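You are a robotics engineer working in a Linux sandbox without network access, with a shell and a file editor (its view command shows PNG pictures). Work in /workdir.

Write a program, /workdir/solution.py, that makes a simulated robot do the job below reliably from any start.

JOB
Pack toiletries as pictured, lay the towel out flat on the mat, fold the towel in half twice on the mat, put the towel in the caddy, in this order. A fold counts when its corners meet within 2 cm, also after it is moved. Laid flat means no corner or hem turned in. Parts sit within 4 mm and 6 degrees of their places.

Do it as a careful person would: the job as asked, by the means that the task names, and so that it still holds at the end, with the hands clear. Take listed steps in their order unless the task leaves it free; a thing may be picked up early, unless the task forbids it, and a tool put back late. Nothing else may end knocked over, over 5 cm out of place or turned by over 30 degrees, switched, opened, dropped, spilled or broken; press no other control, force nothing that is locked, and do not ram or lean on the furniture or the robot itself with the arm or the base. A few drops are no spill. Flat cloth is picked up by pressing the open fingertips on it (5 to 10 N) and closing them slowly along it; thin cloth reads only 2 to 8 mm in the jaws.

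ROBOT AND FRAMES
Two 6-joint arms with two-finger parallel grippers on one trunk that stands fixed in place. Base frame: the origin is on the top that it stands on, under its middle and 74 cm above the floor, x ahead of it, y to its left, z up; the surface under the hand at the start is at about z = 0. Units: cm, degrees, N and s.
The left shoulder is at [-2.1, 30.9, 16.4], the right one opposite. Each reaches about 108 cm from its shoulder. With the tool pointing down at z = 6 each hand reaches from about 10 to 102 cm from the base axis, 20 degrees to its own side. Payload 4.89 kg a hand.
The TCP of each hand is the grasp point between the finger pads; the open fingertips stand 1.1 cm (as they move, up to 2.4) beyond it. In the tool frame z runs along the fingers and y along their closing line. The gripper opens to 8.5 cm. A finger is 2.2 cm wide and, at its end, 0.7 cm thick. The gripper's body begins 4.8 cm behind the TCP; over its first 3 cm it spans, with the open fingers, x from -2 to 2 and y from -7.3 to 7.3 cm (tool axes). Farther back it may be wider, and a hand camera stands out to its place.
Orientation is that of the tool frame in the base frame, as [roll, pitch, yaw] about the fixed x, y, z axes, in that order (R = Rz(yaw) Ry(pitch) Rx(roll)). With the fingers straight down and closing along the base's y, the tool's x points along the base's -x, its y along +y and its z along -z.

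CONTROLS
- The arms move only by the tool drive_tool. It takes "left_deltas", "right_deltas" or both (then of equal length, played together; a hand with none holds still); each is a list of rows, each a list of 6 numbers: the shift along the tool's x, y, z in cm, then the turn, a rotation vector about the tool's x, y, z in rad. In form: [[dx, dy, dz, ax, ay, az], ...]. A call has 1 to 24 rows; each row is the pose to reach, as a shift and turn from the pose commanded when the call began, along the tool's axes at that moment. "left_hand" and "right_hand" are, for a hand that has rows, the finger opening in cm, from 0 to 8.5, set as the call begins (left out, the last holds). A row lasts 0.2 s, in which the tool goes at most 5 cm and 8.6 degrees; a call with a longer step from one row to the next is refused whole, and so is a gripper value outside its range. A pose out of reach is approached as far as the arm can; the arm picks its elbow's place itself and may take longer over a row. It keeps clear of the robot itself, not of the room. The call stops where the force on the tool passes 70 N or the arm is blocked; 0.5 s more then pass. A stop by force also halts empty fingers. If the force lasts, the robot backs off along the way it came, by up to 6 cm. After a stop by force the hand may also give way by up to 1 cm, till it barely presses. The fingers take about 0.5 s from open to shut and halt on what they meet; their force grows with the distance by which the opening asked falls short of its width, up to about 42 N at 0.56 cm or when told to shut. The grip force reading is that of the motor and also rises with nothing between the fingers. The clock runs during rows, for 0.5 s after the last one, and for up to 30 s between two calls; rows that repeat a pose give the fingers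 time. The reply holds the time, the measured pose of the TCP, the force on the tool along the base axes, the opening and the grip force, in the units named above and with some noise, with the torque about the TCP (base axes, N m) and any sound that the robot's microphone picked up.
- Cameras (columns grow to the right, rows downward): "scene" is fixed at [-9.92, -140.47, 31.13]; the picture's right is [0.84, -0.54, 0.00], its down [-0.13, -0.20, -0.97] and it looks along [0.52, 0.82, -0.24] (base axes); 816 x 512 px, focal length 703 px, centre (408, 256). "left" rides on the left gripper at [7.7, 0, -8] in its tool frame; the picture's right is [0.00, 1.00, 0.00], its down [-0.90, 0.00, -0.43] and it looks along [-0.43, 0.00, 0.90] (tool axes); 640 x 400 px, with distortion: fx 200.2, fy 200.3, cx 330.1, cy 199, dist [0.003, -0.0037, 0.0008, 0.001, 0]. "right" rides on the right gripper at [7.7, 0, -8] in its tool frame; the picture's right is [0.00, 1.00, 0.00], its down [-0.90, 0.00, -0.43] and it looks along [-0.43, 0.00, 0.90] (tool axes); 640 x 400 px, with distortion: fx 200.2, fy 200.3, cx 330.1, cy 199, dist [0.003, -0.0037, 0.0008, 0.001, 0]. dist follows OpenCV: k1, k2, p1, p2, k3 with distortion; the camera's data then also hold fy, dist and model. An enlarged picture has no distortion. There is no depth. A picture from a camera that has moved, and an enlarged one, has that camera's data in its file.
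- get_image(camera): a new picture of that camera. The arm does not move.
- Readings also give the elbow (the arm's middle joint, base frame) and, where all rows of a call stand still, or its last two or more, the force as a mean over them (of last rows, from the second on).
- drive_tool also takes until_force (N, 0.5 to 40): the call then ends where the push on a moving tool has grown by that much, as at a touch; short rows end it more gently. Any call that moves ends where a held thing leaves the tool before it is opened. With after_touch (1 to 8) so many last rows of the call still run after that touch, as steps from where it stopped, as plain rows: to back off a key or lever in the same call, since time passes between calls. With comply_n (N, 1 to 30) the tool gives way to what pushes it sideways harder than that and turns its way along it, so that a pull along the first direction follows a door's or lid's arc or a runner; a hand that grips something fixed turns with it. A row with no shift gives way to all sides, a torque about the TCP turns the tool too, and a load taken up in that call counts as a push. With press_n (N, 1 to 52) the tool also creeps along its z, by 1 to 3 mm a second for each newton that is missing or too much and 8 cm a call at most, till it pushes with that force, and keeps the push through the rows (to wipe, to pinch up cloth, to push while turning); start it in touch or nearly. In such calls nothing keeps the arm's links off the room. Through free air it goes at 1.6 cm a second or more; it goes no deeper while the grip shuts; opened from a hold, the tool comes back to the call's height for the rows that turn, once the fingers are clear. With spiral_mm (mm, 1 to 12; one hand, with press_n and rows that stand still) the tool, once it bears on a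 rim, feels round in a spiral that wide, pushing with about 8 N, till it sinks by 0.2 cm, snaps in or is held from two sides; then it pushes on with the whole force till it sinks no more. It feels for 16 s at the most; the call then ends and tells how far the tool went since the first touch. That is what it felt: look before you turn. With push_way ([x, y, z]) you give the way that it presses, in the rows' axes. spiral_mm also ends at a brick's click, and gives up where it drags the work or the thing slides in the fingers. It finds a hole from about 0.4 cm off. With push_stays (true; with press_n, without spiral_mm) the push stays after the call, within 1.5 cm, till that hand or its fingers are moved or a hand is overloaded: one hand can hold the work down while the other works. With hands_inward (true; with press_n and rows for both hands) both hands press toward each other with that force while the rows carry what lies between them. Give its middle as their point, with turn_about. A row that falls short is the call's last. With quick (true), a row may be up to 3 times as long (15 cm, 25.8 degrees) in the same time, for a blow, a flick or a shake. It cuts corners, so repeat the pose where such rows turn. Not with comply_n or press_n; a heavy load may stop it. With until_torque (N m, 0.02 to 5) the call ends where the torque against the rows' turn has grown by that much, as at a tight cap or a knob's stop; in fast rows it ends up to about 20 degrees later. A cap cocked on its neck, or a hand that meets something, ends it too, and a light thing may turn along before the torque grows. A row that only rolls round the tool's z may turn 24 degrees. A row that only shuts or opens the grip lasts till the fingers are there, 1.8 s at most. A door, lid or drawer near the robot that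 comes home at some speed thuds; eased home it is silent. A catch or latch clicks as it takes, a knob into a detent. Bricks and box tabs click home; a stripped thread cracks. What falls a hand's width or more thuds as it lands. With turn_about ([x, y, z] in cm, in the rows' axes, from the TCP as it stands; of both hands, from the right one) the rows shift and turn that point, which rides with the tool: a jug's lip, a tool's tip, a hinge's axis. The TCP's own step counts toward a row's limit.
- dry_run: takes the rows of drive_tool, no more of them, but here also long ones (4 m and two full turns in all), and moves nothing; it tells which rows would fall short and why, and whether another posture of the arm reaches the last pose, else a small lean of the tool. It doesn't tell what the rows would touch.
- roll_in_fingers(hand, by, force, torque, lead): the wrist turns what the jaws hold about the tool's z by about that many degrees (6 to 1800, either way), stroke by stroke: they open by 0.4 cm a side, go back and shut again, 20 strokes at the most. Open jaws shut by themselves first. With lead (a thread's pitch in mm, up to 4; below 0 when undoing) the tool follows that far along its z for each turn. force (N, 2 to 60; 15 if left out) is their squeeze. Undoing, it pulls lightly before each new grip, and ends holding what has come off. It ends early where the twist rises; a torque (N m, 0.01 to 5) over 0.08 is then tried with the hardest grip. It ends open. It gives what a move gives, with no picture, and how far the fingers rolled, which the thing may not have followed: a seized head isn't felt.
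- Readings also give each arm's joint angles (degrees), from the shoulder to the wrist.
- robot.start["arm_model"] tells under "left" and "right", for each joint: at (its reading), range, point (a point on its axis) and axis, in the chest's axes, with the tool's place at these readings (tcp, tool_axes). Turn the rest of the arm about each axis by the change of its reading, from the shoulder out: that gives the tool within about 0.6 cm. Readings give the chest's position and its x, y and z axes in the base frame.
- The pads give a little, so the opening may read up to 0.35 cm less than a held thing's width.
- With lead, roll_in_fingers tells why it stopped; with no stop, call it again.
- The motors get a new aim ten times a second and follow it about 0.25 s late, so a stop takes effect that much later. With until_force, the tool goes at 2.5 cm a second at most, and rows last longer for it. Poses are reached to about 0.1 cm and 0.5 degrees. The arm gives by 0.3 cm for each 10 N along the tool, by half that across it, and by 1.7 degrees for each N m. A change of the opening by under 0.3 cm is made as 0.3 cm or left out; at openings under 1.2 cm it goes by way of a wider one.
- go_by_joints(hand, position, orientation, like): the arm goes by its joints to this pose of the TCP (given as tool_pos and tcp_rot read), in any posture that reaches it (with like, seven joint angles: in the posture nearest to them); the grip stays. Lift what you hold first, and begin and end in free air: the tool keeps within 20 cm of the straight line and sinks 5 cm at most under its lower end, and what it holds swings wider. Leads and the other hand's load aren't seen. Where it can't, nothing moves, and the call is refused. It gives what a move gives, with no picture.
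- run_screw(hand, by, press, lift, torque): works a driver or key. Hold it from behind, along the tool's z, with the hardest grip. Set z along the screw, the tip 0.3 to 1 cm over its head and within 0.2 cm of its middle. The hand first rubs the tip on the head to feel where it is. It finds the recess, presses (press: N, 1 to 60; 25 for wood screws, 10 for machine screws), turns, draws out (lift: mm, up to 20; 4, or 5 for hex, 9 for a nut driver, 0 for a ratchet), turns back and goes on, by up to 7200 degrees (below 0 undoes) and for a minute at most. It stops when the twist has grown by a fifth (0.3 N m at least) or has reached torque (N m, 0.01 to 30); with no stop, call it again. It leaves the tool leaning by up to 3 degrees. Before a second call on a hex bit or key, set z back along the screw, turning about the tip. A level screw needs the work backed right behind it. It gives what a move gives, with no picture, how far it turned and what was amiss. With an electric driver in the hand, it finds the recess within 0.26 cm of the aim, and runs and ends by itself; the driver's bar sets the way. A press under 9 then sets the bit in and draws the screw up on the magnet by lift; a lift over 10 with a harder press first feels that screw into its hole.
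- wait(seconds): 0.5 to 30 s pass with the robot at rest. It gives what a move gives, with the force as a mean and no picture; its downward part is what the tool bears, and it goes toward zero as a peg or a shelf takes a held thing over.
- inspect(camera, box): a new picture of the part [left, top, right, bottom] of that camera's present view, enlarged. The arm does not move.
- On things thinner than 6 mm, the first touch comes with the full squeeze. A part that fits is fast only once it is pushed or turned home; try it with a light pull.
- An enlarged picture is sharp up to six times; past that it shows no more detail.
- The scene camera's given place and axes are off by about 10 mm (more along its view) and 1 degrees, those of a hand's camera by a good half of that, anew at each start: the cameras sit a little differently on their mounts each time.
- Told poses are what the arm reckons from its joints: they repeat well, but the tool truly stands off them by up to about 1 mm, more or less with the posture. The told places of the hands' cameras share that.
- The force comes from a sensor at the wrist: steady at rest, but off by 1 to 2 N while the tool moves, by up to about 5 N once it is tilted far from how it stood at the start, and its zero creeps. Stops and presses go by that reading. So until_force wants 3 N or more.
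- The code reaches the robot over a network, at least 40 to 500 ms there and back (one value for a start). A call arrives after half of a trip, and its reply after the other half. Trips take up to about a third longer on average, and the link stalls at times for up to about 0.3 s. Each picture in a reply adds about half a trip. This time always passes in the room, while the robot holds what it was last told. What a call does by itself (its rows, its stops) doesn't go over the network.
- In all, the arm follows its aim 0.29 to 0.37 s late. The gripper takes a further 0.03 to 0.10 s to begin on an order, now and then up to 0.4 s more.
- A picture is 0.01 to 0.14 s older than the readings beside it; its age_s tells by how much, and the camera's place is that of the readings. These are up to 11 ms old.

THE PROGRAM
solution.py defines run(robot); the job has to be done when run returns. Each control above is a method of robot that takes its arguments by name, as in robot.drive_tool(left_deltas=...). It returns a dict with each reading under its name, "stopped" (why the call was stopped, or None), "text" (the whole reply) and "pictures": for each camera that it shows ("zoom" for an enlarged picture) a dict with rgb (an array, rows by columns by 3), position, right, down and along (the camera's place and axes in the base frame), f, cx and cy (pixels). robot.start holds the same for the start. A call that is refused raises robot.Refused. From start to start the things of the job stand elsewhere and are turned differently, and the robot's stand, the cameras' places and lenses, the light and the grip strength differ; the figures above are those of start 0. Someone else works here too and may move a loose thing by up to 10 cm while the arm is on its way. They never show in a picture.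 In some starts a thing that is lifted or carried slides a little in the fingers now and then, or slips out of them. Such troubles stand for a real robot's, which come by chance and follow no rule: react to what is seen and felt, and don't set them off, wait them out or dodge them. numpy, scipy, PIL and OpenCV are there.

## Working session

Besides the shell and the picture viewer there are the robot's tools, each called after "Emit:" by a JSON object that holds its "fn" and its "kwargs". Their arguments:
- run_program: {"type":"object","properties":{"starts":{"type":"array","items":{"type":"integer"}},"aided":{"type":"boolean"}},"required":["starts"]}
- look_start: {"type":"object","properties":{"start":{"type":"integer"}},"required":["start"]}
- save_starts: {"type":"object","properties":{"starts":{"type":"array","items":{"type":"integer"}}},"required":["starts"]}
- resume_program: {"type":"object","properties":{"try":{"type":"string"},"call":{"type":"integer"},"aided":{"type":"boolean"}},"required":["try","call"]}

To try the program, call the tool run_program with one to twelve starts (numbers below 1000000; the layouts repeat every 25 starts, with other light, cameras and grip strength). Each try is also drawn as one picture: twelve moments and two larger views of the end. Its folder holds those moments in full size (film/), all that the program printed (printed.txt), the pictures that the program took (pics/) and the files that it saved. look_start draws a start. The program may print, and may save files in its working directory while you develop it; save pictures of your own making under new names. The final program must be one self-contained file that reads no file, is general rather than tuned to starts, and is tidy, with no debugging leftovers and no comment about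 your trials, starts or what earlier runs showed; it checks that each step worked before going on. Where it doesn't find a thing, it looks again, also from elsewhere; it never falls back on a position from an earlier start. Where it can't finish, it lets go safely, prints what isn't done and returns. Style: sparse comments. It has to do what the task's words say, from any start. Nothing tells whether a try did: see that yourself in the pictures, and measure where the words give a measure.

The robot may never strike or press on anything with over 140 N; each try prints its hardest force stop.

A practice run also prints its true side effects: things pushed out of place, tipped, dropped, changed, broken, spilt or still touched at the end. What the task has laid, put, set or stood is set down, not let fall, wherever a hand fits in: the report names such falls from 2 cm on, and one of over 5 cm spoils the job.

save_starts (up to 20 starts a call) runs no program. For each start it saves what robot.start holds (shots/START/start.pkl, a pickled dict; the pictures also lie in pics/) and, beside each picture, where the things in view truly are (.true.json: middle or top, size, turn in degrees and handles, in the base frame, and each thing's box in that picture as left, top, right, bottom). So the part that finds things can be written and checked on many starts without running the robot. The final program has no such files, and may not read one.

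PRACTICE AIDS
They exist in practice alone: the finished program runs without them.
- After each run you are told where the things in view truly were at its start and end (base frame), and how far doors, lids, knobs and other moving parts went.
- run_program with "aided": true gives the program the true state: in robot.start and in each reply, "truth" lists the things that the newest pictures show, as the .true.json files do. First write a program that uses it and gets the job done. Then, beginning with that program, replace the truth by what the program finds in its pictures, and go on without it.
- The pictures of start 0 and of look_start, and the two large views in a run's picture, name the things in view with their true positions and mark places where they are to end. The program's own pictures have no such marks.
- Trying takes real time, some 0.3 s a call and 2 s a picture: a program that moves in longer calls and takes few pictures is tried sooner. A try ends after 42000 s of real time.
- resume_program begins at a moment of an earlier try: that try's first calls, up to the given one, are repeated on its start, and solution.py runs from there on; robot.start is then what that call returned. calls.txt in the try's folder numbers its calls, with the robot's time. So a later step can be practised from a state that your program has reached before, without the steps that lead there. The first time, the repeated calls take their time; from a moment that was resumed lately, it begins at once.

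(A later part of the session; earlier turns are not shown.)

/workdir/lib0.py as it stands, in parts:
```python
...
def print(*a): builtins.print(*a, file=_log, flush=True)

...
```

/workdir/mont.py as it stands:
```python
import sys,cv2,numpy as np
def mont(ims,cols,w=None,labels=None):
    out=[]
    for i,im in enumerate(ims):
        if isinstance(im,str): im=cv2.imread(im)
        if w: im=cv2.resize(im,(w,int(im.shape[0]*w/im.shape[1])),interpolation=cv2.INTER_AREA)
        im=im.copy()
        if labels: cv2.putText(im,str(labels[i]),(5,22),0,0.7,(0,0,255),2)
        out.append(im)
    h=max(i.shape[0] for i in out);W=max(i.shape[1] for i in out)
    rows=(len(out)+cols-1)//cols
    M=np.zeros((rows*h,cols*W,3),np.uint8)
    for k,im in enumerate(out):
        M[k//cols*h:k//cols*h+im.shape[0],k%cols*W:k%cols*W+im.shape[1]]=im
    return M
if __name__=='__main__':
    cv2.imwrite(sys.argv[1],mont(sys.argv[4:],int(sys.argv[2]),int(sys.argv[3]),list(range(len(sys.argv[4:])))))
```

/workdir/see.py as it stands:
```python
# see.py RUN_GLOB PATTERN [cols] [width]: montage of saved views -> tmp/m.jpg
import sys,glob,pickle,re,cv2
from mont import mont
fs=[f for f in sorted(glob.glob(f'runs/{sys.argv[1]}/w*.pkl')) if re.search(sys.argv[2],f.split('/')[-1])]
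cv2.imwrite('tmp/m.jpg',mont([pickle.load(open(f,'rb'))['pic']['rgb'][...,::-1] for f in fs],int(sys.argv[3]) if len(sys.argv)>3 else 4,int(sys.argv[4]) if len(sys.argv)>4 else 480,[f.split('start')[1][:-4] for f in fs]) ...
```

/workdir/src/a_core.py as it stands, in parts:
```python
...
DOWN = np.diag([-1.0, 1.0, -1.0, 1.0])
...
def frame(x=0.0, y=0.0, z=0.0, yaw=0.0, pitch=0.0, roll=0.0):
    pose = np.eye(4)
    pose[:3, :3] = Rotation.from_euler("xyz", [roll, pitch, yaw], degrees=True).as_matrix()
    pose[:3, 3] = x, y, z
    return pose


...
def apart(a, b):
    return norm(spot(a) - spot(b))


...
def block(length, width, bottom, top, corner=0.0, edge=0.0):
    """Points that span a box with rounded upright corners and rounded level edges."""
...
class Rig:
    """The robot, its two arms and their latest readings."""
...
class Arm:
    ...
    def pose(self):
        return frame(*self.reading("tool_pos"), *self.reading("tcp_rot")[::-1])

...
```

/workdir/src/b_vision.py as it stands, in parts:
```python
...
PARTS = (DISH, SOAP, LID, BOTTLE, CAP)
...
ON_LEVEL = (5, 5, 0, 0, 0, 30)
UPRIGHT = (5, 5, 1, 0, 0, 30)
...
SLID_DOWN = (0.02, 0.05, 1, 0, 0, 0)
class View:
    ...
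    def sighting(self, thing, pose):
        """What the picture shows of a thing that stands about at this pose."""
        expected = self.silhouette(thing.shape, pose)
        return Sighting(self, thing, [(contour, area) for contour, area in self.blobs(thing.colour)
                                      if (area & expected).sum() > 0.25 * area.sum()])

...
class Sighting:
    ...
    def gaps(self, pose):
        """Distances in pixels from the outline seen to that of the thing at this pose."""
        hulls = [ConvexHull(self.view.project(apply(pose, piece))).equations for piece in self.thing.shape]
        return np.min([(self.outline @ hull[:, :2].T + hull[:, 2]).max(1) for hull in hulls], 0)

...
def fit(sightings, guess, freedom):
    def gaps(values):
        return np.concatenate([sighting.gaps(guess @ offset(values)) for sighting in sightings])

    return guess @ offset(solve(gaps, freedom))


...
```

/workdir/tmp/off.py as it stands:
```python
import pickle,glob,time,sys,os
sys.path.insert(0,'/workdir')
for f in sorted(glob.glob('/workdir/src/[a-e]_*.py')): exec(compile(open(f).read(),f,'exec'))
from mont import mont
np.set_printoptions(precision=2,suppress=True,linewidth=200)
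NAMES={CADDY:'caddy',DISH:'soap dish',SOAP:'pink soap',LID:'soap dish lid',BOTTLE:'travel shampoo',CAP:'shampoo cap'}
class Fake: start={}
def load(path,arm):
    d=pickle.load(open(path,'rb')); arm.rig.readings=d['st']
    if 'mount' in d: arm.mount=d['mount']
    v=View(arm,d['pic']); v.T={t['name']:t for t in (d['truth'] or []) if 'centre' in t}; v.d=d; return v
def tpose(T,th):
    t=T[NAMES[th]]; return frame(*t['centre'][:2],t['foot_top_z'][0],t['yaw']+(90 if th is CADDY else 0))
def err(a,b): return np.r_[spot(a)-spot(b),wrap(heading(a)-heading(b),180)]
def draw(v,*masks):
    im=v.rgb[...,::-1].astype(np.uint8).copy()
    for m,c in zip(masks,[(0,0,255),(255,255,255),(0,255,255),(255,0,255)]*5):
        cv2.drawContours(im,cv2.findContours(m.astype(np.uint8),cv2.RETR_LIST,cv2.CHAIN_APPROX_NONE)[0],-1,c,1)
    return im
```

View /workdir/start0/pics/000_scene.png

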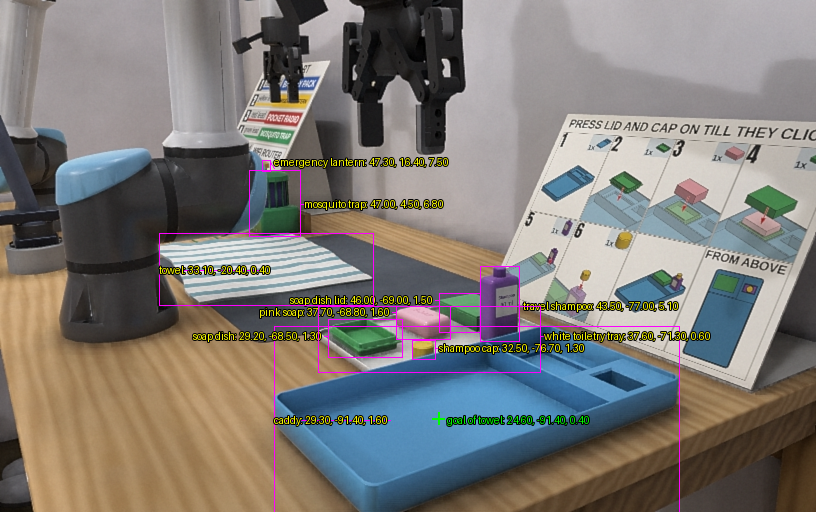

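View /workdir/tmp/m.jpg

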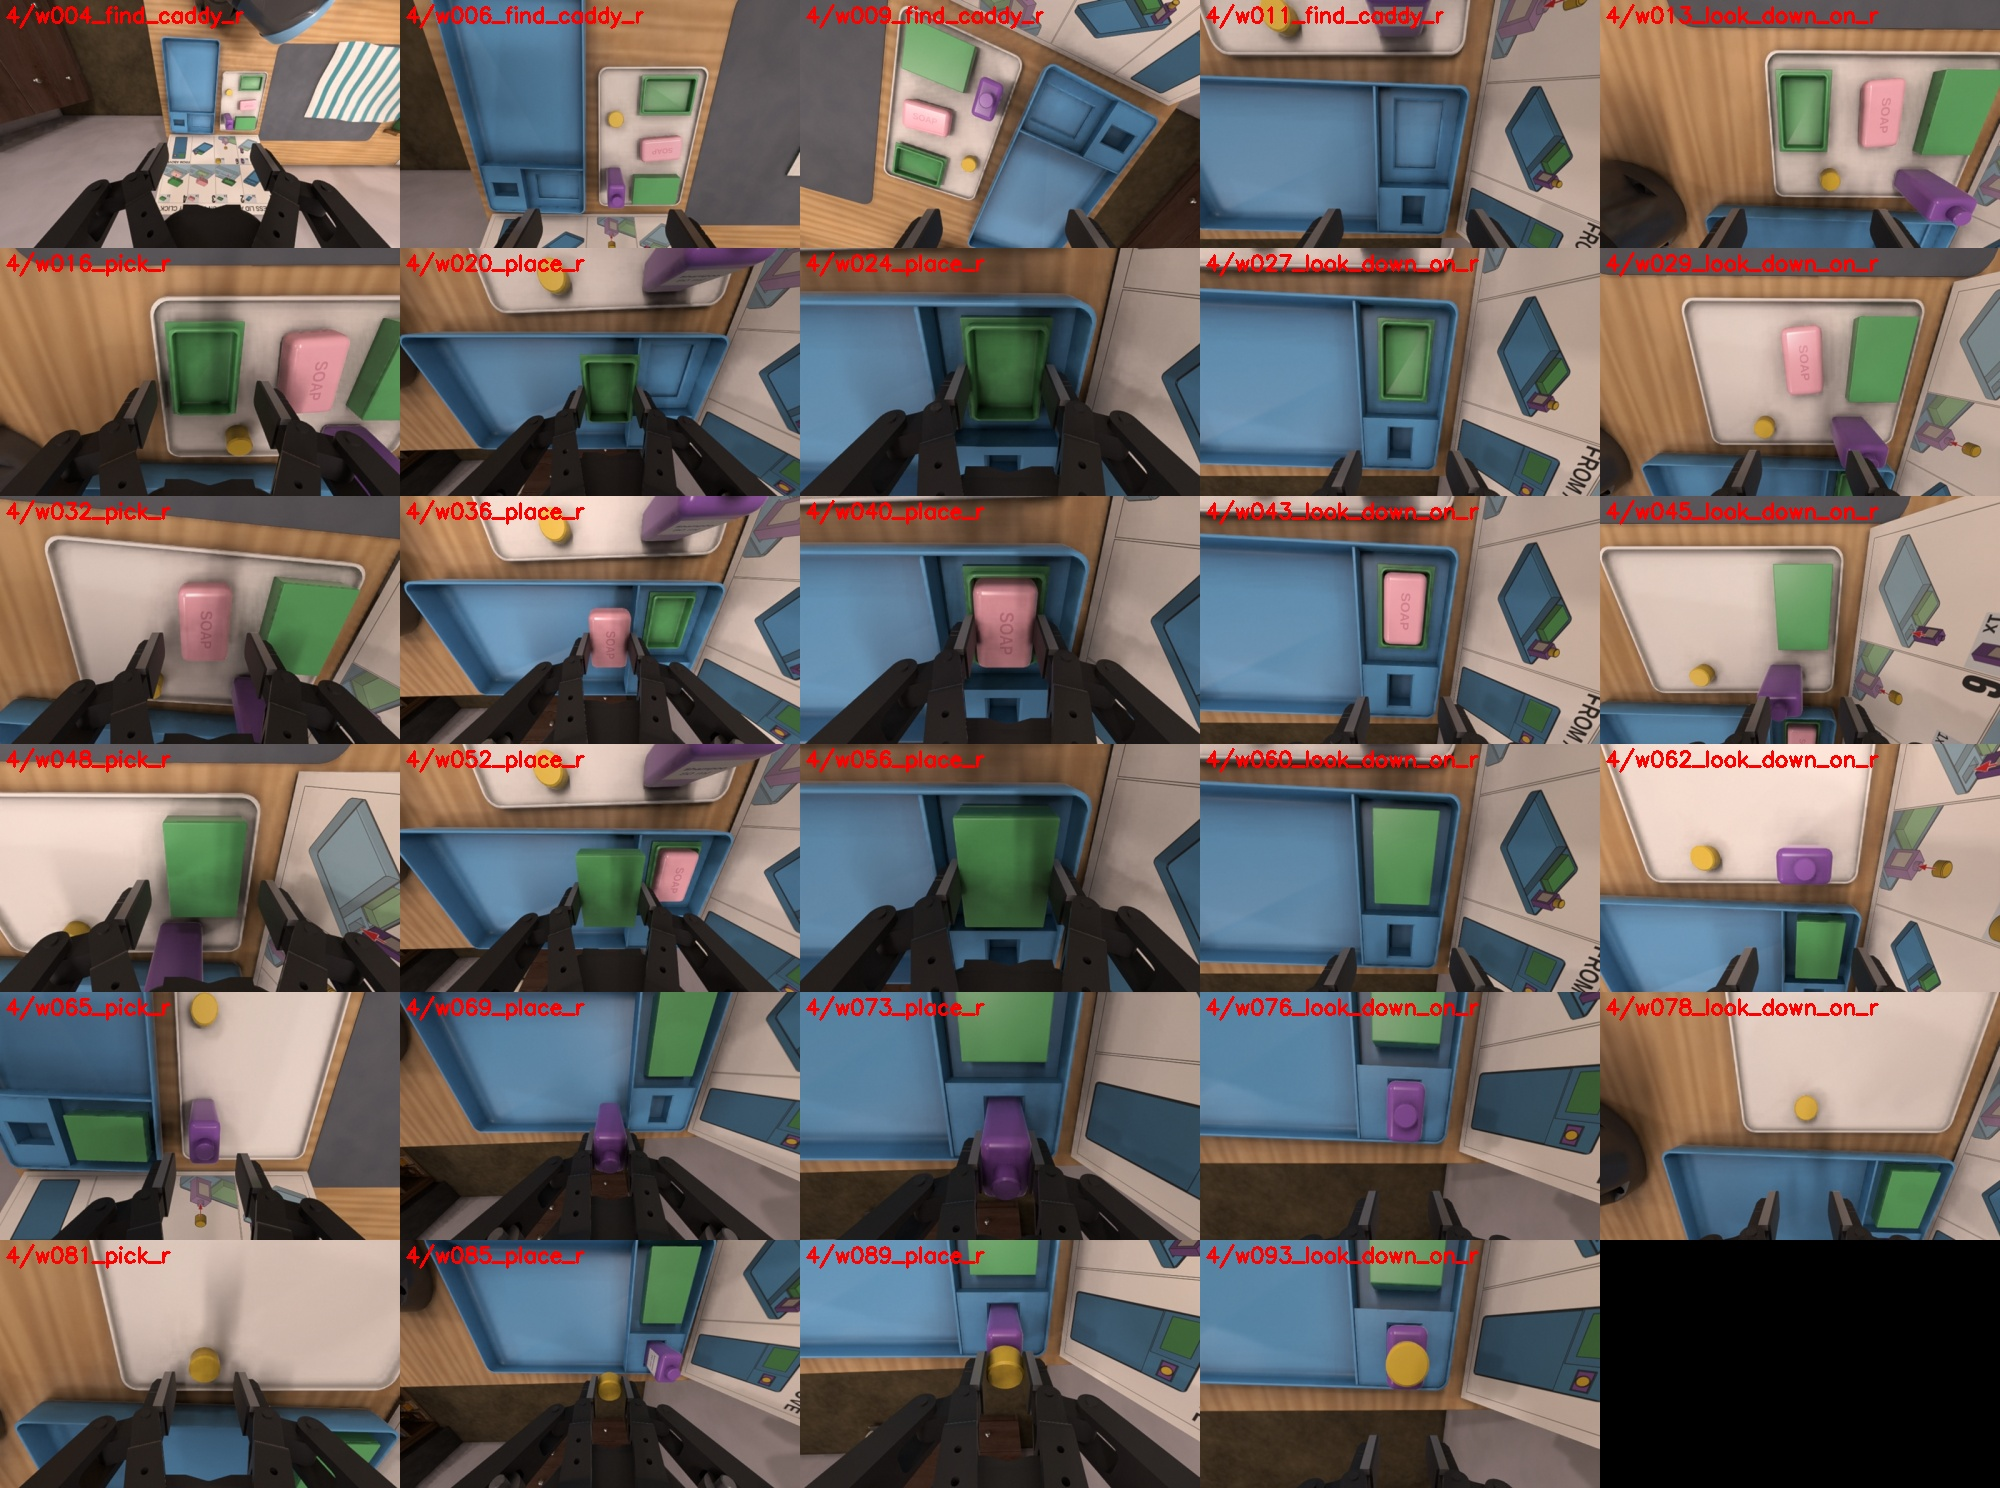

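```bash
cd /workdir && cut -c1-210 runs/018_start4/log.txt | sed 's/r=\[[^]]*\]//' | head -150
```

```text
1 run l t=1.6 p=[47.46, -1.1, 38.03]  F=[0.1, 0.0, -0.4] o=8.52 g=0.2   
1 run r t=1.6 p=[47.34, -48.72, 37.98]  F=[-0.6, 1.1, 0.0] o=8.52 g=0.1   
      = caddy [35.3, -51.2, 1.6] -92.0 0
      = soap dish [31.5, -28.5, 1.3] -90.0 0
      = pink soap [40.0, -28.5, 1.6] -85.0 0
      = travel shampoo [46.0, -36.6, 5.1] 0.0 0
      = soap dish lid [48.3, -28.5, 1.5] -90.0 0
      = shampoo cap [35.0, -36.6, 1.3] 90.0 0
      = towel [[20.4, 43.8, 0.5], [18.2, -0.3, 0.4], [45.7, -2.5, 0.4], [47.0, 40.6, 0.1]] 1.3 1.0
      = white toiletry tray [40.0, -31.0, 0.6] -90.0 0
2 run l t=6.5 p=[36.11, 54.99, 39.98]  F=[0.0, 0.0, 0.1] o=8.52 g=0.0   
3 find_caddy r t=8.9 p=[34.03, -44.97, 39.96]  F=[-0.5, 0.6, 0.6] o=8.52 g=0.2   
w004_find_caddy_r
5 find_caddy r t=12.1 p=[39.01, -38.77, 24.01]  F=[-1.2, 0.4, 0.7] o=8.52 g=0.1   
w006_find_caddy_r
7 find_caddy r t=18.6 p=[40.01, -40.72, 21.99]  F=[-0.1, 0.3, -0.4] o=8.52 g=0.1   
8 find_caddy r t=19.8 p=[40.01, -40.72, 22.0]  F=[-0.2, 0.4, -0.7] o=8.52 g=0.1   
w009_find_caddy_r
10 find_caddy r t=24.3 p=[46.41, -50.69, 14.05]  F=[-1.1, 0.2, 0.5] o=8.52 g=0.0   
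w011_find_caddy_r
12 look_down_on r t=28.8 p=[31.98, -34.14, 13.97]  F=[-0.6, 0.1, -0.1] o=8.52 g=0.0   
w013_look_down_on_r
14 pick r t=32.2 p=[31.44, -28.43, 14.03]  F=[-0.4, -0.5, 0.2] o=6.92 g=0.1 {'right_hand': 6.9}  
15 pick r t=36.8 p=[31.54, -28.43, 5.51]  F=[-0.7, 0.9, 0.9] o=6.92 g=0.1 {'until_force': 8}  
w016_pick_r
17 pick r t=39.5 p=[31.38, -28.43, 3.42]  F=[-0.7, 0.1, 0.0] o=6.92 g=0.2 {'until_force': 6}  
18 pick r t=41.8 p=[31.45, -28.44, 3.53]  F=[-0.8, 0.1, 7.1] o=5.2 g=17.3 {'right_hand': 4.7}  
19 carry r t=46.2 p=[40.02, -47.68, 7.02]  F=[-0.5, -0.4, -0.8] o=5.2 g=17.2   
      = soap dish [40.0, -47.8, 4.7] -92.0 0
w020_place_r
  # held [-0.    0.    3.16] seen [-0.04 -0.04  3.22] [ 0.   -0.8  -0.04] 0.95 [ 35.21 -51.15   0.    -2.03]
21 place r t=49.1 p=[48.05, -47.65, 7.15]  F=[-0.1, 0.4, -0.2] o=5.2 g=17.6   
      = soap dish [48.1, -47.7, 4.9] -92.0 0
22 place r t=52.9 p=[48.1, -47.7, 3.51]  F=[-0.5, 0.5, 0.1] o=5.2 g=17.4 {'until_force': 5} STOP stopped in row 14 (right hand): the force on the tool changed by as much as was asked; the 
      = soap dish [48.1, -47.8, 1.3] -92.0 0
  # touch [ 0.06  0.   -0.05]
23 place r t=54.7 p=[48.14, -47.74, 3.5]  F=[-2.7, 2.1, 12.0] o=5.2 g=17.5 {'press_n': 12}  
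      = soap dish [48.2, -47.8, 1.3] -92.0 0
  # press [ 0.1  -0.04 -0.06]
      = soap dish [48.1, -47.8, 1.3] -92.0 0
w024_place_r
25 place r t=57.1 p=[48.13, -47.75, 3.49]  F=[-0.5, 0.7, 0.2] o=6.12 g=0.2 {'right_hand': 6.1}  
      = soap dish [48.2, -47.8, 1.3] -92.0 0
26 look_down_on r t=59.5 p=[47.97, -53.31, 13.63]  F=[-0.6, 1.2, -0.4] o=6.12 g=0.1   
w027_look_down_on_r
  # seated [ 0.06 -0.05 -0.14] [-0.44  0.23 -0.  ] 0.99 [ 35.23 -51.08   0.    -2.13]
28 look_down_on r t=63.1 p=[39.9, -34.13, 13.99]  F=[-0.1, 0.2, 0.1] o=6.12 g=0.1   
w029_look_down_on_r
30 pick r t=65.8 p=[39.98, -28.34, 13.99]  F=[-0.2, -0.1, 0.2] o=5.84 g=0.0 {'right_hand': 5.8}  
31 pick r t=70.2 p=[39.93, -28.43, 6.4]  F=[0.0, 0.1, 0.7] o=5.84 g=0.1 {'until_force': 8}  
w032_pick_r
33 pick r t=73.0 p=[39.86, -28.4, 3.89]  F=[-0.3, 0.3, 0.1] o=5.84 g=0.0 {'until_force': 6}  
34 pick r t=74.6 p=[39.85, -28.4, 3.92]  F=[0.0, 0.1, -0.1] o=4.2 g=20.7 {'right_hand': 3.6}  
      = pink soap [39.9, -28.5, 1.6] -85.0 0
35 carry r t=79.2 p=[40.11, -47.66, 7.38]  F=[-0.8, -0.4, -1.1] o=4.2 g=21.5   
      = pink soap [40.1, -47.8, 5.1] -92.0 0
w036_place_r
  # held [-0.02  0.    3.5 ] seen [ 0.09 -0.03  3.35] [ 0.  -0.2  0. ] 0.98 [ 35.23 -51.16   0.    -2.03]
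37 place r t=82.0 p=[48.07, -47.74, 7.49]  F=[-0.5, 0.1, 0.0] o=4.2 g=21.3   
      = pink soap [48.1, -47.8, 5.2] -92.0 0
38 place r t=85.6 p=[48.08, -47.67, 4.31]  F=[-0.5, 0.5, 1.0] o=4.2 g=20.9 {'until_force': 5} STOP stopped in row 14 (right hand): the force on the tool changed by as much as was asked; the 
      = pink soap [48.1, -47.8, 2.0] -92.0 0
  # touch [0.02 0.03 0.21]
39 place r t=87.4 p=[48.09, -47.68, 4.3]  F=[-2.7, 1.8, 11.3] o=4.2 g=21.6 {'press_n': 12}  
      = soap dish [48.2, -47.8, 1.2] -92.0 0
  # press [0.03 0.02 0.2 ]
w040_place_r
41 place r t=89.8 p=[48.09, -47.68, 4.3]  F=[-0.5, 0.5, 0.2] o=5.04 g=0.1 {'right_hand': 5.0}  
      = soap dish [48.2, -47.8, 1.3] -92.0 0
42 look_down_on r t=92.2 p=[48.05, -53.45, 13.55]  F=[-0.1, 0.0, 1.3] o=5.04 g=0.1   
w043_look_down_on_r
  # seated [0. 0. 0.] [0. 0. 0.] 0.97 [ 35.22 -51.1    0.    -2.11]
44 look_down_on r t=95.8 p=[48.37, -34.08, 13.96]  F=[-0.1, 0.2, -0.1] o=5.04 g=0.0   
w045_look_down_on_r
46 pick r t=98.7 p=[48.24, -28.39, 14.0]  F=[-0.7, 0.0, -0.2] o=7.52 g=0.0 {'right_hand': 7.5}  
47 pick r t=103.3 p=[48.28, -28.38, 5.7]  F=[-0.3, 1.1, 0.0] o=7.52 g=0.1 {'until_force': 8}  
w048_pick_r
49 pick r t=106.3 p=[48.19, -28.5, 2.9]  F=[-0.2, -0.3, 0.0] o=7.52 g=0.0 {'until_force': 6}  
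50 pick r t=107.9 p=[48.17, -28.5, 2.92]  F=[-0.7, 0.3, -0.1] o=5.84 g=17.3 {'right_hand': 5.3}  
      = soap dish lid [48.2, -28.5, 1.5] -90.0 0
51 carry r t=113.3 p=[40.16, -47.73, 6.4]  F=[-1.0, -0.1, 0.3] o=5.84 g=18.0   
      = soap dish lid [40.2, -47.7, 4.9] -92.0 1
w052_place_r
  # held [0.09 0.   2.54] seen [ 0.08 -0.06  2.59] [-0.   -0.11 -0.  ] 0.98 [ 35.22 -51.19   0.    -1.96]
53 place r t=116.0 p=[48.07, -47.85, 6.61]  F=[-0.8, 0.4, -0.4] o=5.84 g=17.5   
      = soap dish lid [48.1, -47.9, 5.1] -92.0 0
54 place r t=118.8 p=[48.03, -47.84, 4.4]  F=[-0.5, -0.1, -0.2] o=5.84 g=17.5 {'until_force': 5} STOP stopped in row 10 (right hand): the force on the tool changed by as much as was asked; t
      = soap dish [48.1, -47.8, 1.3] -92.0 0
      = pink soap [48.0, -47.8, 2.0] -92.0 0
      = soap dish lid [48.1, -47.8, 2.9] -92.0 0
  # touch [-0.02 -0.03  0.36]
55 place r t=120.7 p=[48.08, -47.83, 4.18]  F=[-0.3, 2.4, 11.6] o=5.84 g=18.3 {'press_n': 12}  
      = soap dish [48.1, -47.8, 1.2] -92.0 0
      = soap dish lid [48.1, -47.9, 2.7] -92.0 0
  # press [ 0.03 -0.02  0.14]
w056_place_r
57 place r t=123.2 p=[48.09, -47.88, 2.97]  F=[-6.1, 0.0, 27.7] o=5.84 g=18.8 {'press_n': 40}  
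      = pink soap [48.1, -47.8, 2.0] -92.0 0
      = soap dish lid [48.1, -47.8, 2.6] -92.0 0
  # press [ 0.04 -0.07 -1.07]
58 place r t=125.5 p=[48.08, -47.87, 2.94]  F=[-1.5, 0.0, -1.1] o=6.6 g=0.0 {'right_hand': 6.7}  
      = soap dish [48.1, -47.8, 1.3] -92.0 0
59 look_down_on r t=127.9 p=[47.93, -53.35, 13.05]  F=[-0.2, 0.2, -0.6] o=6.68 g=0.1   
      = pink soap [48.0, -47.8, 2.0] -92.0 0
w060_look_down_on_r
  # seated [-0.06 -0.05  0.08] [ 0.15 -0.    0.12] 0.99 [ 35.25 -51.07   0.    -2.07]
61 look_down_on r t=130.8 p=[46.05, -42.15, 13.99]  F=[-0.4, 0.2, 1.0] o=6.68 g=0.1   
w062_look_down_on_r
63 pick r t=135.7 p=[46.01, -36.6, 13.95]  F=[-0.3, 0.1, 0.4] o=4.4 g=0.0 {'right_hand': 4.4}  
64 pick r t=137.2 p=[45.9, -36.51, 13.49]  F=[0.2, 1.0, -0.8] o=4.4 g=0.0 {'until_force': 8}  
w065_pick_r
66 pick r t=141.5 p=[46.14, -36.84, 7.46]  F=[-0.7, 1.1, 0.5] o=4.4 g=0.2 {'until_force': 6}  
67 pick r t=143.1 p=[46.14, -36.84, 7.46]  F=[-0.9, 0.6, 0.9] o=2.8 g=19.6 {'right_hand': 2.2}  
      = travel shampoo [46.0, -36.9, 5.1] 0.0 0
68 carry r t=147.6 p=[39.62, -57.42, 11.04]  F=[-0.5, 0.6, -1.1] o=2.8 g=19.5   
      = travel shampoo [39.6, -57.3, 8.6] -92.0 1
w069_place_r
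  # held [0.03 0.   7.07] seen [ 0.19 -0.04  7.11] [ 0.   -0.67 -0.01] 0.90 [ 35.3  -51.08   0.    -2.09]
70 place r t=150.5 p=[47.83, -57.44, 11.07]  F=[-0.6, 0.5, -1.0] o=2.8 g=18.6   
      = travel shampoo [47.8, -57.3, 8.7] -92.0 0
71 place r t=154.4 p=[47.78, -57.52, 7.46]  F=[-0.3, -0.6, 0.8] o=2.8 g=18.3 {'until_force': 5} STOP stopped in row 15 (right hand): the force on the tool changed by as much as was asked; 
      = pink soap [48.1, -47.8, 2.0] -92.0 0
      = travel shampoo [47.8, -57.4, 5.1] -92.0 0
  # touch [ 0.   -0.05 -0.01]
72 place r t=156.2 p=[47.8, -57.53, 7.46]  F=[-2.6, 0.8, 10.8] o=2.8 g=19.5 {'press_n': 12}  
  # press [ 0.02 -0.06 -0.01]
      = soap dish [48.1, -47.8, 1.2] -92.0 0
w073_place_r
74 place r t=158.7 p=[47.81, -57.52, 7.45]  F=[-0.6, -0.5, 0.3] o=3.64 g=0.1 {'right_hand': 3.6}  
      = soap dish [48.1, -47.8, 1.3] -92.0 0
75 look_down_on r t=160.9 p=[47.72, -63.19, 13.51]  F=[-0.7, 0.2, -0.1] o=3.64 g=0.1   
w076_look_down_on_r
  # seated [0.01 0.15 0.11] [ 0.1  -0.03 -0.14] 0.98 [ 35.3  -51.1    0.    -2.19]
77 look_down_on r t=164.7 p=[34.67, -42.06, 13.99]  F=[-0.2, -0.3, 0.6] o=3.64 g=0.1   
w078_look_down_on_r
79 pick r t=167.6 p=[34.94, -36.6, 14.08]  F=[0.0, 0.3, 0.1] o=4.24 g=0.1 {'right_hand': 4.2}  
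80 pick r t=172.1 p=[34.98, -36.55, 5.9]  F=[-1.1, -0.3, 0.5] o=4.24 g=0.0 {'until_force': 8}  
w081_pick_r
82 pick r t=175.1 p=[34.94, -36.49, 3.01]  F=[-0.9, 0.5, 0.5] o=4.24 g=0.0 {'until_force': 6}  
83 pick r t=176.7 p=[34.94, -36.49, 3.02]  F=[-0.8, 0.4, 0.3] o=2.6 g=21.0 {'right_hand': 2.0}  
84 carry r t=181.3 p=[39.86, -57.45, 13.35]  F=[-1.7, 0.2, -0.8] o=2.6 g=21.0   
      = shampoo cap [39.8, -57.5, 11.6] 88.0 0
w085_place_r
  # held [-0.05  0.    2.74] seen [ 0.39 -0.03  2.26] [ 0.   -1.21  0.  ] 0.93 [ 35.32 -51.12   0.    -2.21]
86 place r t=184.1 p=[47.75, -57.46, 13.34]  F=[-1.3, 0.5, 0.0] o=2.6 g=21.3   
      = shampoo cap [47.8, -57.6, 11.6] 88.0 0
87 place r t=186.2 p=[47.8, -57.47, 12.29]  F=[-0.7, 0.1, -0.2] o=2.6 g=21.0 {'until_force': 5} STOP stopped in row 6 (right hand): the force on the tool changed by as much as was asked; the
      = shampoo cap [47.8, -57.6, 10.6] 88.0 0
  # touch [ 0.02 -0.02  0.95]
88 place r t=188.0 p=[47.81, -57.44, 11.52]  F=[-1.2, 1.1, 0.5] o=2.6 g=21.2 {'press_n': 12}  
```

```bash
cd /workdir && cat tmp/t6.py; cat > tmp/t8.py <<'E'
exec(open('/workdir/tmp/off.py').read())
rig=Rig(Fake); arm=rig.right
res={p:[] for p in PARTS}
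for d in sorted(glob.glob('runs/019_*')):
    fs=sorted(glob.glob(d+'/w*.pkl'))
    k=0
    for i,f in enumerate(fs):
        if 'pick' in f and i+2<len(fs) and 'pick' in fs[i+1] and k<5:
            p=PARTS[k]; k+=1
            a=load(fs[i-1],arm); b=load(f,arm)
            try: T=tpose(b.T,p)
            except KeyError: continue
            est=fit([a.sighting(p,T),b.sighting(p,T)],T,UPRIGHT)
            e0=fit([a.sighting(p,T),b.sighting(p,T)],T,ON_LEVEL)
            c=load(fs[i+1],arm); T2=tpose(c.T,p)
            held=inv(arm.pose)@est; held=frame(held[0,3],0,held[2,3])@DOWN
            g=arm.pose@held
            h=fit([c.sighting(p,g)],g,SLID_DOWN)
            res[p].append(np.r_[err(est,T)[:3],err(e0,T)[:2],h[2,3]-T2[2,3]])
for p in PARTS:
    r=np.array(res[p]); print(p.name,len(r),'median',np.median(r,0),'mad',1.5*np.median(abs(r-np.median(r,0)),0)); print('  z',r[:,2],'\n  inhand',r[:,5])
E
OMP_NUM_THREADS=1 python3 tmp/t8.py
```

```text
from off import *
import re
R={}
for r in sorted(glob.glob('runs/019_*')):
    arm=Rig(Fake).right; out=[]
    L=open(r+'/log.txt').read().split('\n')
    seated=[next(x for x in L[i::-1] if x.startswith('w')) for i,l in enumerate(L) if '# seated' in l]
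    staged=[next(x for x in L[i::-1] if x.startswith('w')) for i,l in enumerate(L) if '# held' in l]
    if r.endswith(('t2','t6')): continue
    for k,p in enumerate(PARTS[:4]):
        v=load(f'{r}/{seated[k]}.pkl',arm); T=v.T; c0=tpose(T,CADDY)
        c=fit([v.sighting(CADDY,c0)],c0,ON_LEVEL); q=fit([v.sighting(p,tpose(T,p))],tpose(T,p),ON_LEVEL)
        R.setdefault('true seat '+p.name,[]).append(spot(inv(c0)@tpose(T,p))); R.setdefault('seen seat '+p.name,[]).append(spot(inv(c)@q))
        w=load(f'{r}/{staged[k+1]}.pkl',arm); c2=fit([w.sighting(CADDY,c)],c,ON_LEVEL); n=PARTS[k+1]
        R.setdefault('staged-seated caddy at seat of '+n.name,[]).append(apply(c2,n.seat)-apply(c,n.seat))
        q2=fit([w.sighting(p,q)],q,ON_LEVEL)
        h=fit([w.sighting(n,tpose(w.T,n))],tpose(w.T,n),ON_LEVEL); eh=err(h,tpose(w.T,n))[:3]
        R.setdefault('rel err (seated view) '+p.name,[]).append(err(q,tpose(T,p))[:3]-eh); R.setdefault('rel err (staged view) '+p.name,[]).append(err(q2,tpose(T,p))[:3]-eh)
        R.setdefault('held err '+n.name,[]).append(eh); R.setdefault('tcp err '+n.name,[]).append((spot(arm.pose)-spot(tpose(w.T,n)))*[1,1,0])
        R.setdefault('seated err - tcp err '+p.name,[]).append(err(q,tpose(T,p))[:3]-(spot(arm.pose)-spot(tpose(w.T,n)))*[1,1,0])
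for k in sorted(R): print(f'{k:50s}',np.mean(R[k],0),np.std(R[k],0))
soap dish 12 median [ 0.01  0.05 -0.02  0.02  0.04 -0.02] mad [0.05 0.05 0.05 0.04 0.07 0.05]
  z [ 0.04 -0.05 -0.05 -0.03  0.02  0.   -0.01  0.01 -0.08 -0.02  0.03 -0.11] 
  inhand [ 0.06 -0.04 -0.05 -0.05 -0.03  0.15  0.01  0.02 -0.07  0.   -0.01 -0.15]
soap 12 median [-0.    0.05 -0.02 -0.    0.07 -0.04] mad [0.07 0.05 0.05 0.07 0.06 0.04]
  z [ 0.03 -0.02 -0.06 -0.06 -0.02  0.03 -0.05 -0.02 -0.11  0.01 -0.03 -0.07] 
  inhand [ 0.05 -0.03 -0.06 -0.03 -0.01  0.03 -0.07 -0.04 -0.13 -0.03 -0.05 -0.13]
dish lid 12 median [ 0.02  0.04 -0.1   0.03  0.07 -0.1 ] mad [0.07 0.04 0.05 0.05 0.05 0.07]
  z [-0.04 -0.14 -0.1  -0.12 -0.07 -0.06 -0.1  -0.06 -0.16 -0.08 -0.1  -0.13] 
  inhand [-0.06 -0.11 -0.17 -0.15 -0.07 -0.04 -0.15 -0.06 -0.18 -0.09 -0.08 -0.17]
shampoo 12 median [-0.01  0.01 -0.09 -0.01  0.02 -0.16] mad [0.06 0.03 0.04 0.06 0.03 0.13]
  z [-0.   -0.17 -0.18 -0.11 -0.11 -0.04 -0.08 -0.08 -0.13 -0.04 -0.08 -0.11] 
  inhand [-0.06 -0.3  -0.26 -0.21 -0.1  -0.12 -0.26 -0.11 -0.09 -0.22  0.01 -0.34]
shampoo cap 12 median [ 0.01  0.04 -0.22  0.    0.16 -0.23] mad [0.05 0.02 0.1  0.05 0.08 0.06]
  z [-0.12 -0.28 -0.3  -0.22 -0.23 -0.12 -0.29 -0.22 -0.08 -0.2  -0.19 -0.32] 
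  inhand [-0.11 -0.28 -0.26 -0.26 -0.21 -0.17 -0.26 -0.19 -0.14 -0.19 -0.25 -0.31]
```

```bash
cd /workdir && cat > tmp/t9.py <<'E'
exec(open('/workdir/tmp/off.py').read())
from scipy.optimize import least_squares
for kk,mk,x0 in ((4,lambda q:[block(q[0],q[0],q[1],q[2],q[0]/2)],[2.54,.3,1.8]),(2,lambda q:[block(q[0],q[1],q[2],q[3])],[8.62,5.82,.15,2.05])):
  p=PARTS[kk]; S=[]
  for d in sorted(glob.glob('runs/019_*')):
    fs=sorted(glob.glob(d+'/w*.pkl')); arm=Rig(Fake).right
    k=0
    for i,f in enumerate(fs):
        if 'pick' in f and i+2<len(fs) and 'pick' in fs[i+1] and k<5:
            k+=1
            if k-1!=kk: continue
            vs=[load(fs[j],arm) for j in (i-1,i)]; T=tpose(vs[1].T,p)
            v2=[load(f,arm) for f in fs if 'find_caddy' in f][-3:-1]
            vs+=[v for v in v2 if NAMES[p] in v.T and apart(tpose(v.T,p),T)<.05]
            S.append(([v.sighting(p,T) for v in vs],T))
  n=len(x0)
  def g(q):
    p.shape=mk(q)
    return np.concatenate([s.gaps(T@frame(q[n+3*i],q[n+1+3*i],0,q[n+2+3*i]*(kk==2))) for i,(ss,T) in enumerate(S) for s in ss])
  r=least_squares(g,np.r_[x0,np.zeros(3*len(S))],loss='cauchy',f_scale=.6,max_nfev=15,diff_step=None)
  print(p.name,r.x[:n],np.median(abs(r.fun)))
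E
OMP_NUM_THREADS=1 python3 tmp/t9.py; python3 see.py 019_start3 'pick' 5 400
```

```text
shampoo cap [2.53 0.03 1.59] 1.2231506967929278
dish lid [8.76 5.9  0.59 1.72] 2.06554674157303
10
```

```bash
cd /workdir && sed -i "s/            v2=\[load(f,arm) for f in fs if 'find_caddy' in f\]\[-3:-1\]/            M=arm.mount; v2=[load(f,arm) for f in fs if 'find_caddy' in f][-3:-1]; arm.mount=M/" tmp/t9.py && OMP_NUM_THREADS=1 python3 tmp/t9.py
```

```text
shampoo cap [ 2.55 -0.03  1.57] 0.25146399683345066
dish lid [8.62 5.82 0.09 1.95] 0.32236475698455536
```

```bash
cd /workdir && for d in runs/019_start{0,1,3,5,7,9,10,11}; do echo $d; grep -E "# (top|push|touch|press)|snap" $d/log.txt | sed -E 's/.*(press_n.: [0-9]+|until_force).*snap.*/SNAP(\1)/; s/  # //; s/\[ *[-0-9.]+ +[-0-9.]+ +([-0-9.]+) *\]/\1/' | tr '\n' ';'; echo; done; grep -h snap runs/019_start0/log.txt | cut -c150-400; cat tmp/x1.py
```

```text
runs/019_start0
touch -0.01;press -0.02;touch 0.05;press 0.03;touch 0.45;press 0.1;top 0.24;SNAP(press_n': 25);push 0.07;push 0.03;touch 2.19;press -0.;touch 0.82;press 0.82;top -0.53;push -0.82;push -0.83;
runs/019_start1
touch -0.07;press -0.09;touch 0.01;press 0.;touch 0.24;SNAP(press_n': 12);press -0.1;top 0.1;push 0.;push 0.;touch -0.15;press -0.16;touch 0.68;press 0.59;top 0.02;SNAP(press_n': 25);push -0.14;push -0.17;
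runs/019_start3
touch -0.08;press -0.13;touch -0.03;press -0.07;touch 0.34;press 0.03;top 0.2;SNAP(press_n': 25);push 0.01;push -0.03;touch 1.98;press 0.65;touch 0.63;press 0.51;top 0.97;push 0.94;push 0.87;
runs/019_start5
touch -0.04;press -0.02;touch 0.08;press 0.05;touch 0.49;press 0.13;top 0.25;SNAP(press_n': 25);push 0.04;push 0.;touch -0.07;press -0.07;touch 0.69;press 0.01;top 0.05;push -0.03;SNAP(press_n': 50);push -0.16;
runs/019_start7
touch -0.07;press -0.09;touch 0.02;press 0.01;touch 0.1;press 0.05;top 0.2;SNAP(press_n': 25);push 0.04;push 0.01;touch -0.06;press -0.07;touch 0.72;press 0.68;top 0.99;push 0.94;push 0.83;
runs/019_start9
touch -0.16;press -0.16;touch -0.03;press -0.04;touch 0.35;SNAP(press_n': 12);press -0.09;top 0.11;push 0.04;push 0.;touch 1.93;press 0.24;touch 0.61;press 0.59;top 0.98;push 0.91;push 0.84;
runs/019_start10
touch -0.09;press -0.1;touch -0.;press -0.03;touch 0.32;press 0.01;top 0.17;push 0.09;SNAP(press_n': 50);push -0.06;touch -0.17;press -0.18;touch 0.58;press 0.02;top -0.03;SNAP(press_n': 25);push -0.17;push -0.21;
runs/019_start11
touch -0.04;press -0.09;touch -0.07;press -0.1;touch 0.33;press 0.01;top 0.16;SNAP(press_n': 25);push -0.05;push -0.06;touch 1.95;press -0.06;touch 0.67;press -0.24;top -0.05;SNAP(press_n': 25);push -0.2;push -0.24;

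def dev_run(robot):
    rig = Rig(robot)
    rig.drive({arm: arm.path(tool(*arm.pose[:2, 3], 38)) for arm in (rig.left, rig.right)})
    rig.left.travel(tool(36, 55, 40))
    P = Packer(rig); P.find_caddy(); arm = rig.right
    for part in (BOTTLE, CAP):
        held = P.pick(part)
        above = max(P.CARRY_HEIGHT, part.seat[2] + 2)
        P.carry(part, held, at_height(shifted(P.seat(part), x=-8), above))
        for dx, dy in ((0, .3), (.35, .25), (0, 0)) if part is BOTTLE else ((0, -.7), (.3, .3), (0, -.25), (0, 0)):
            view = arm.look()
            P.poses[CADDY] = fit([view.sighting(CADDY, P.poses[CADDY])], P.poses[CADDY], ON_LEVEL)
            goal = shifted(P.seat(part) @ inv(held), dx, dy)
            arm.move(shifted(goal, z=above - part.seat[2]), step=2)
            arm.move(shifted(goal, z=-0.3), step=0.3, until_force=4)
            note("touch", dx, dy, spot(arm.pose) - spot(goal))
            if arm.pose[2, 3] > goal[2, 3] + .3:
                arm.stay(3, press_n=8, spiral_mm=5)
                note("spiral", spot(arm.pose) - spot(goal), rig.readings['stopped'])
            if dx or dy: arm.move(at_height(arm.pose, goal[2, 3] + above - part.seat[2] + .3), step=1)
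        arm.stay(opening=5); arm.rise(4)
```

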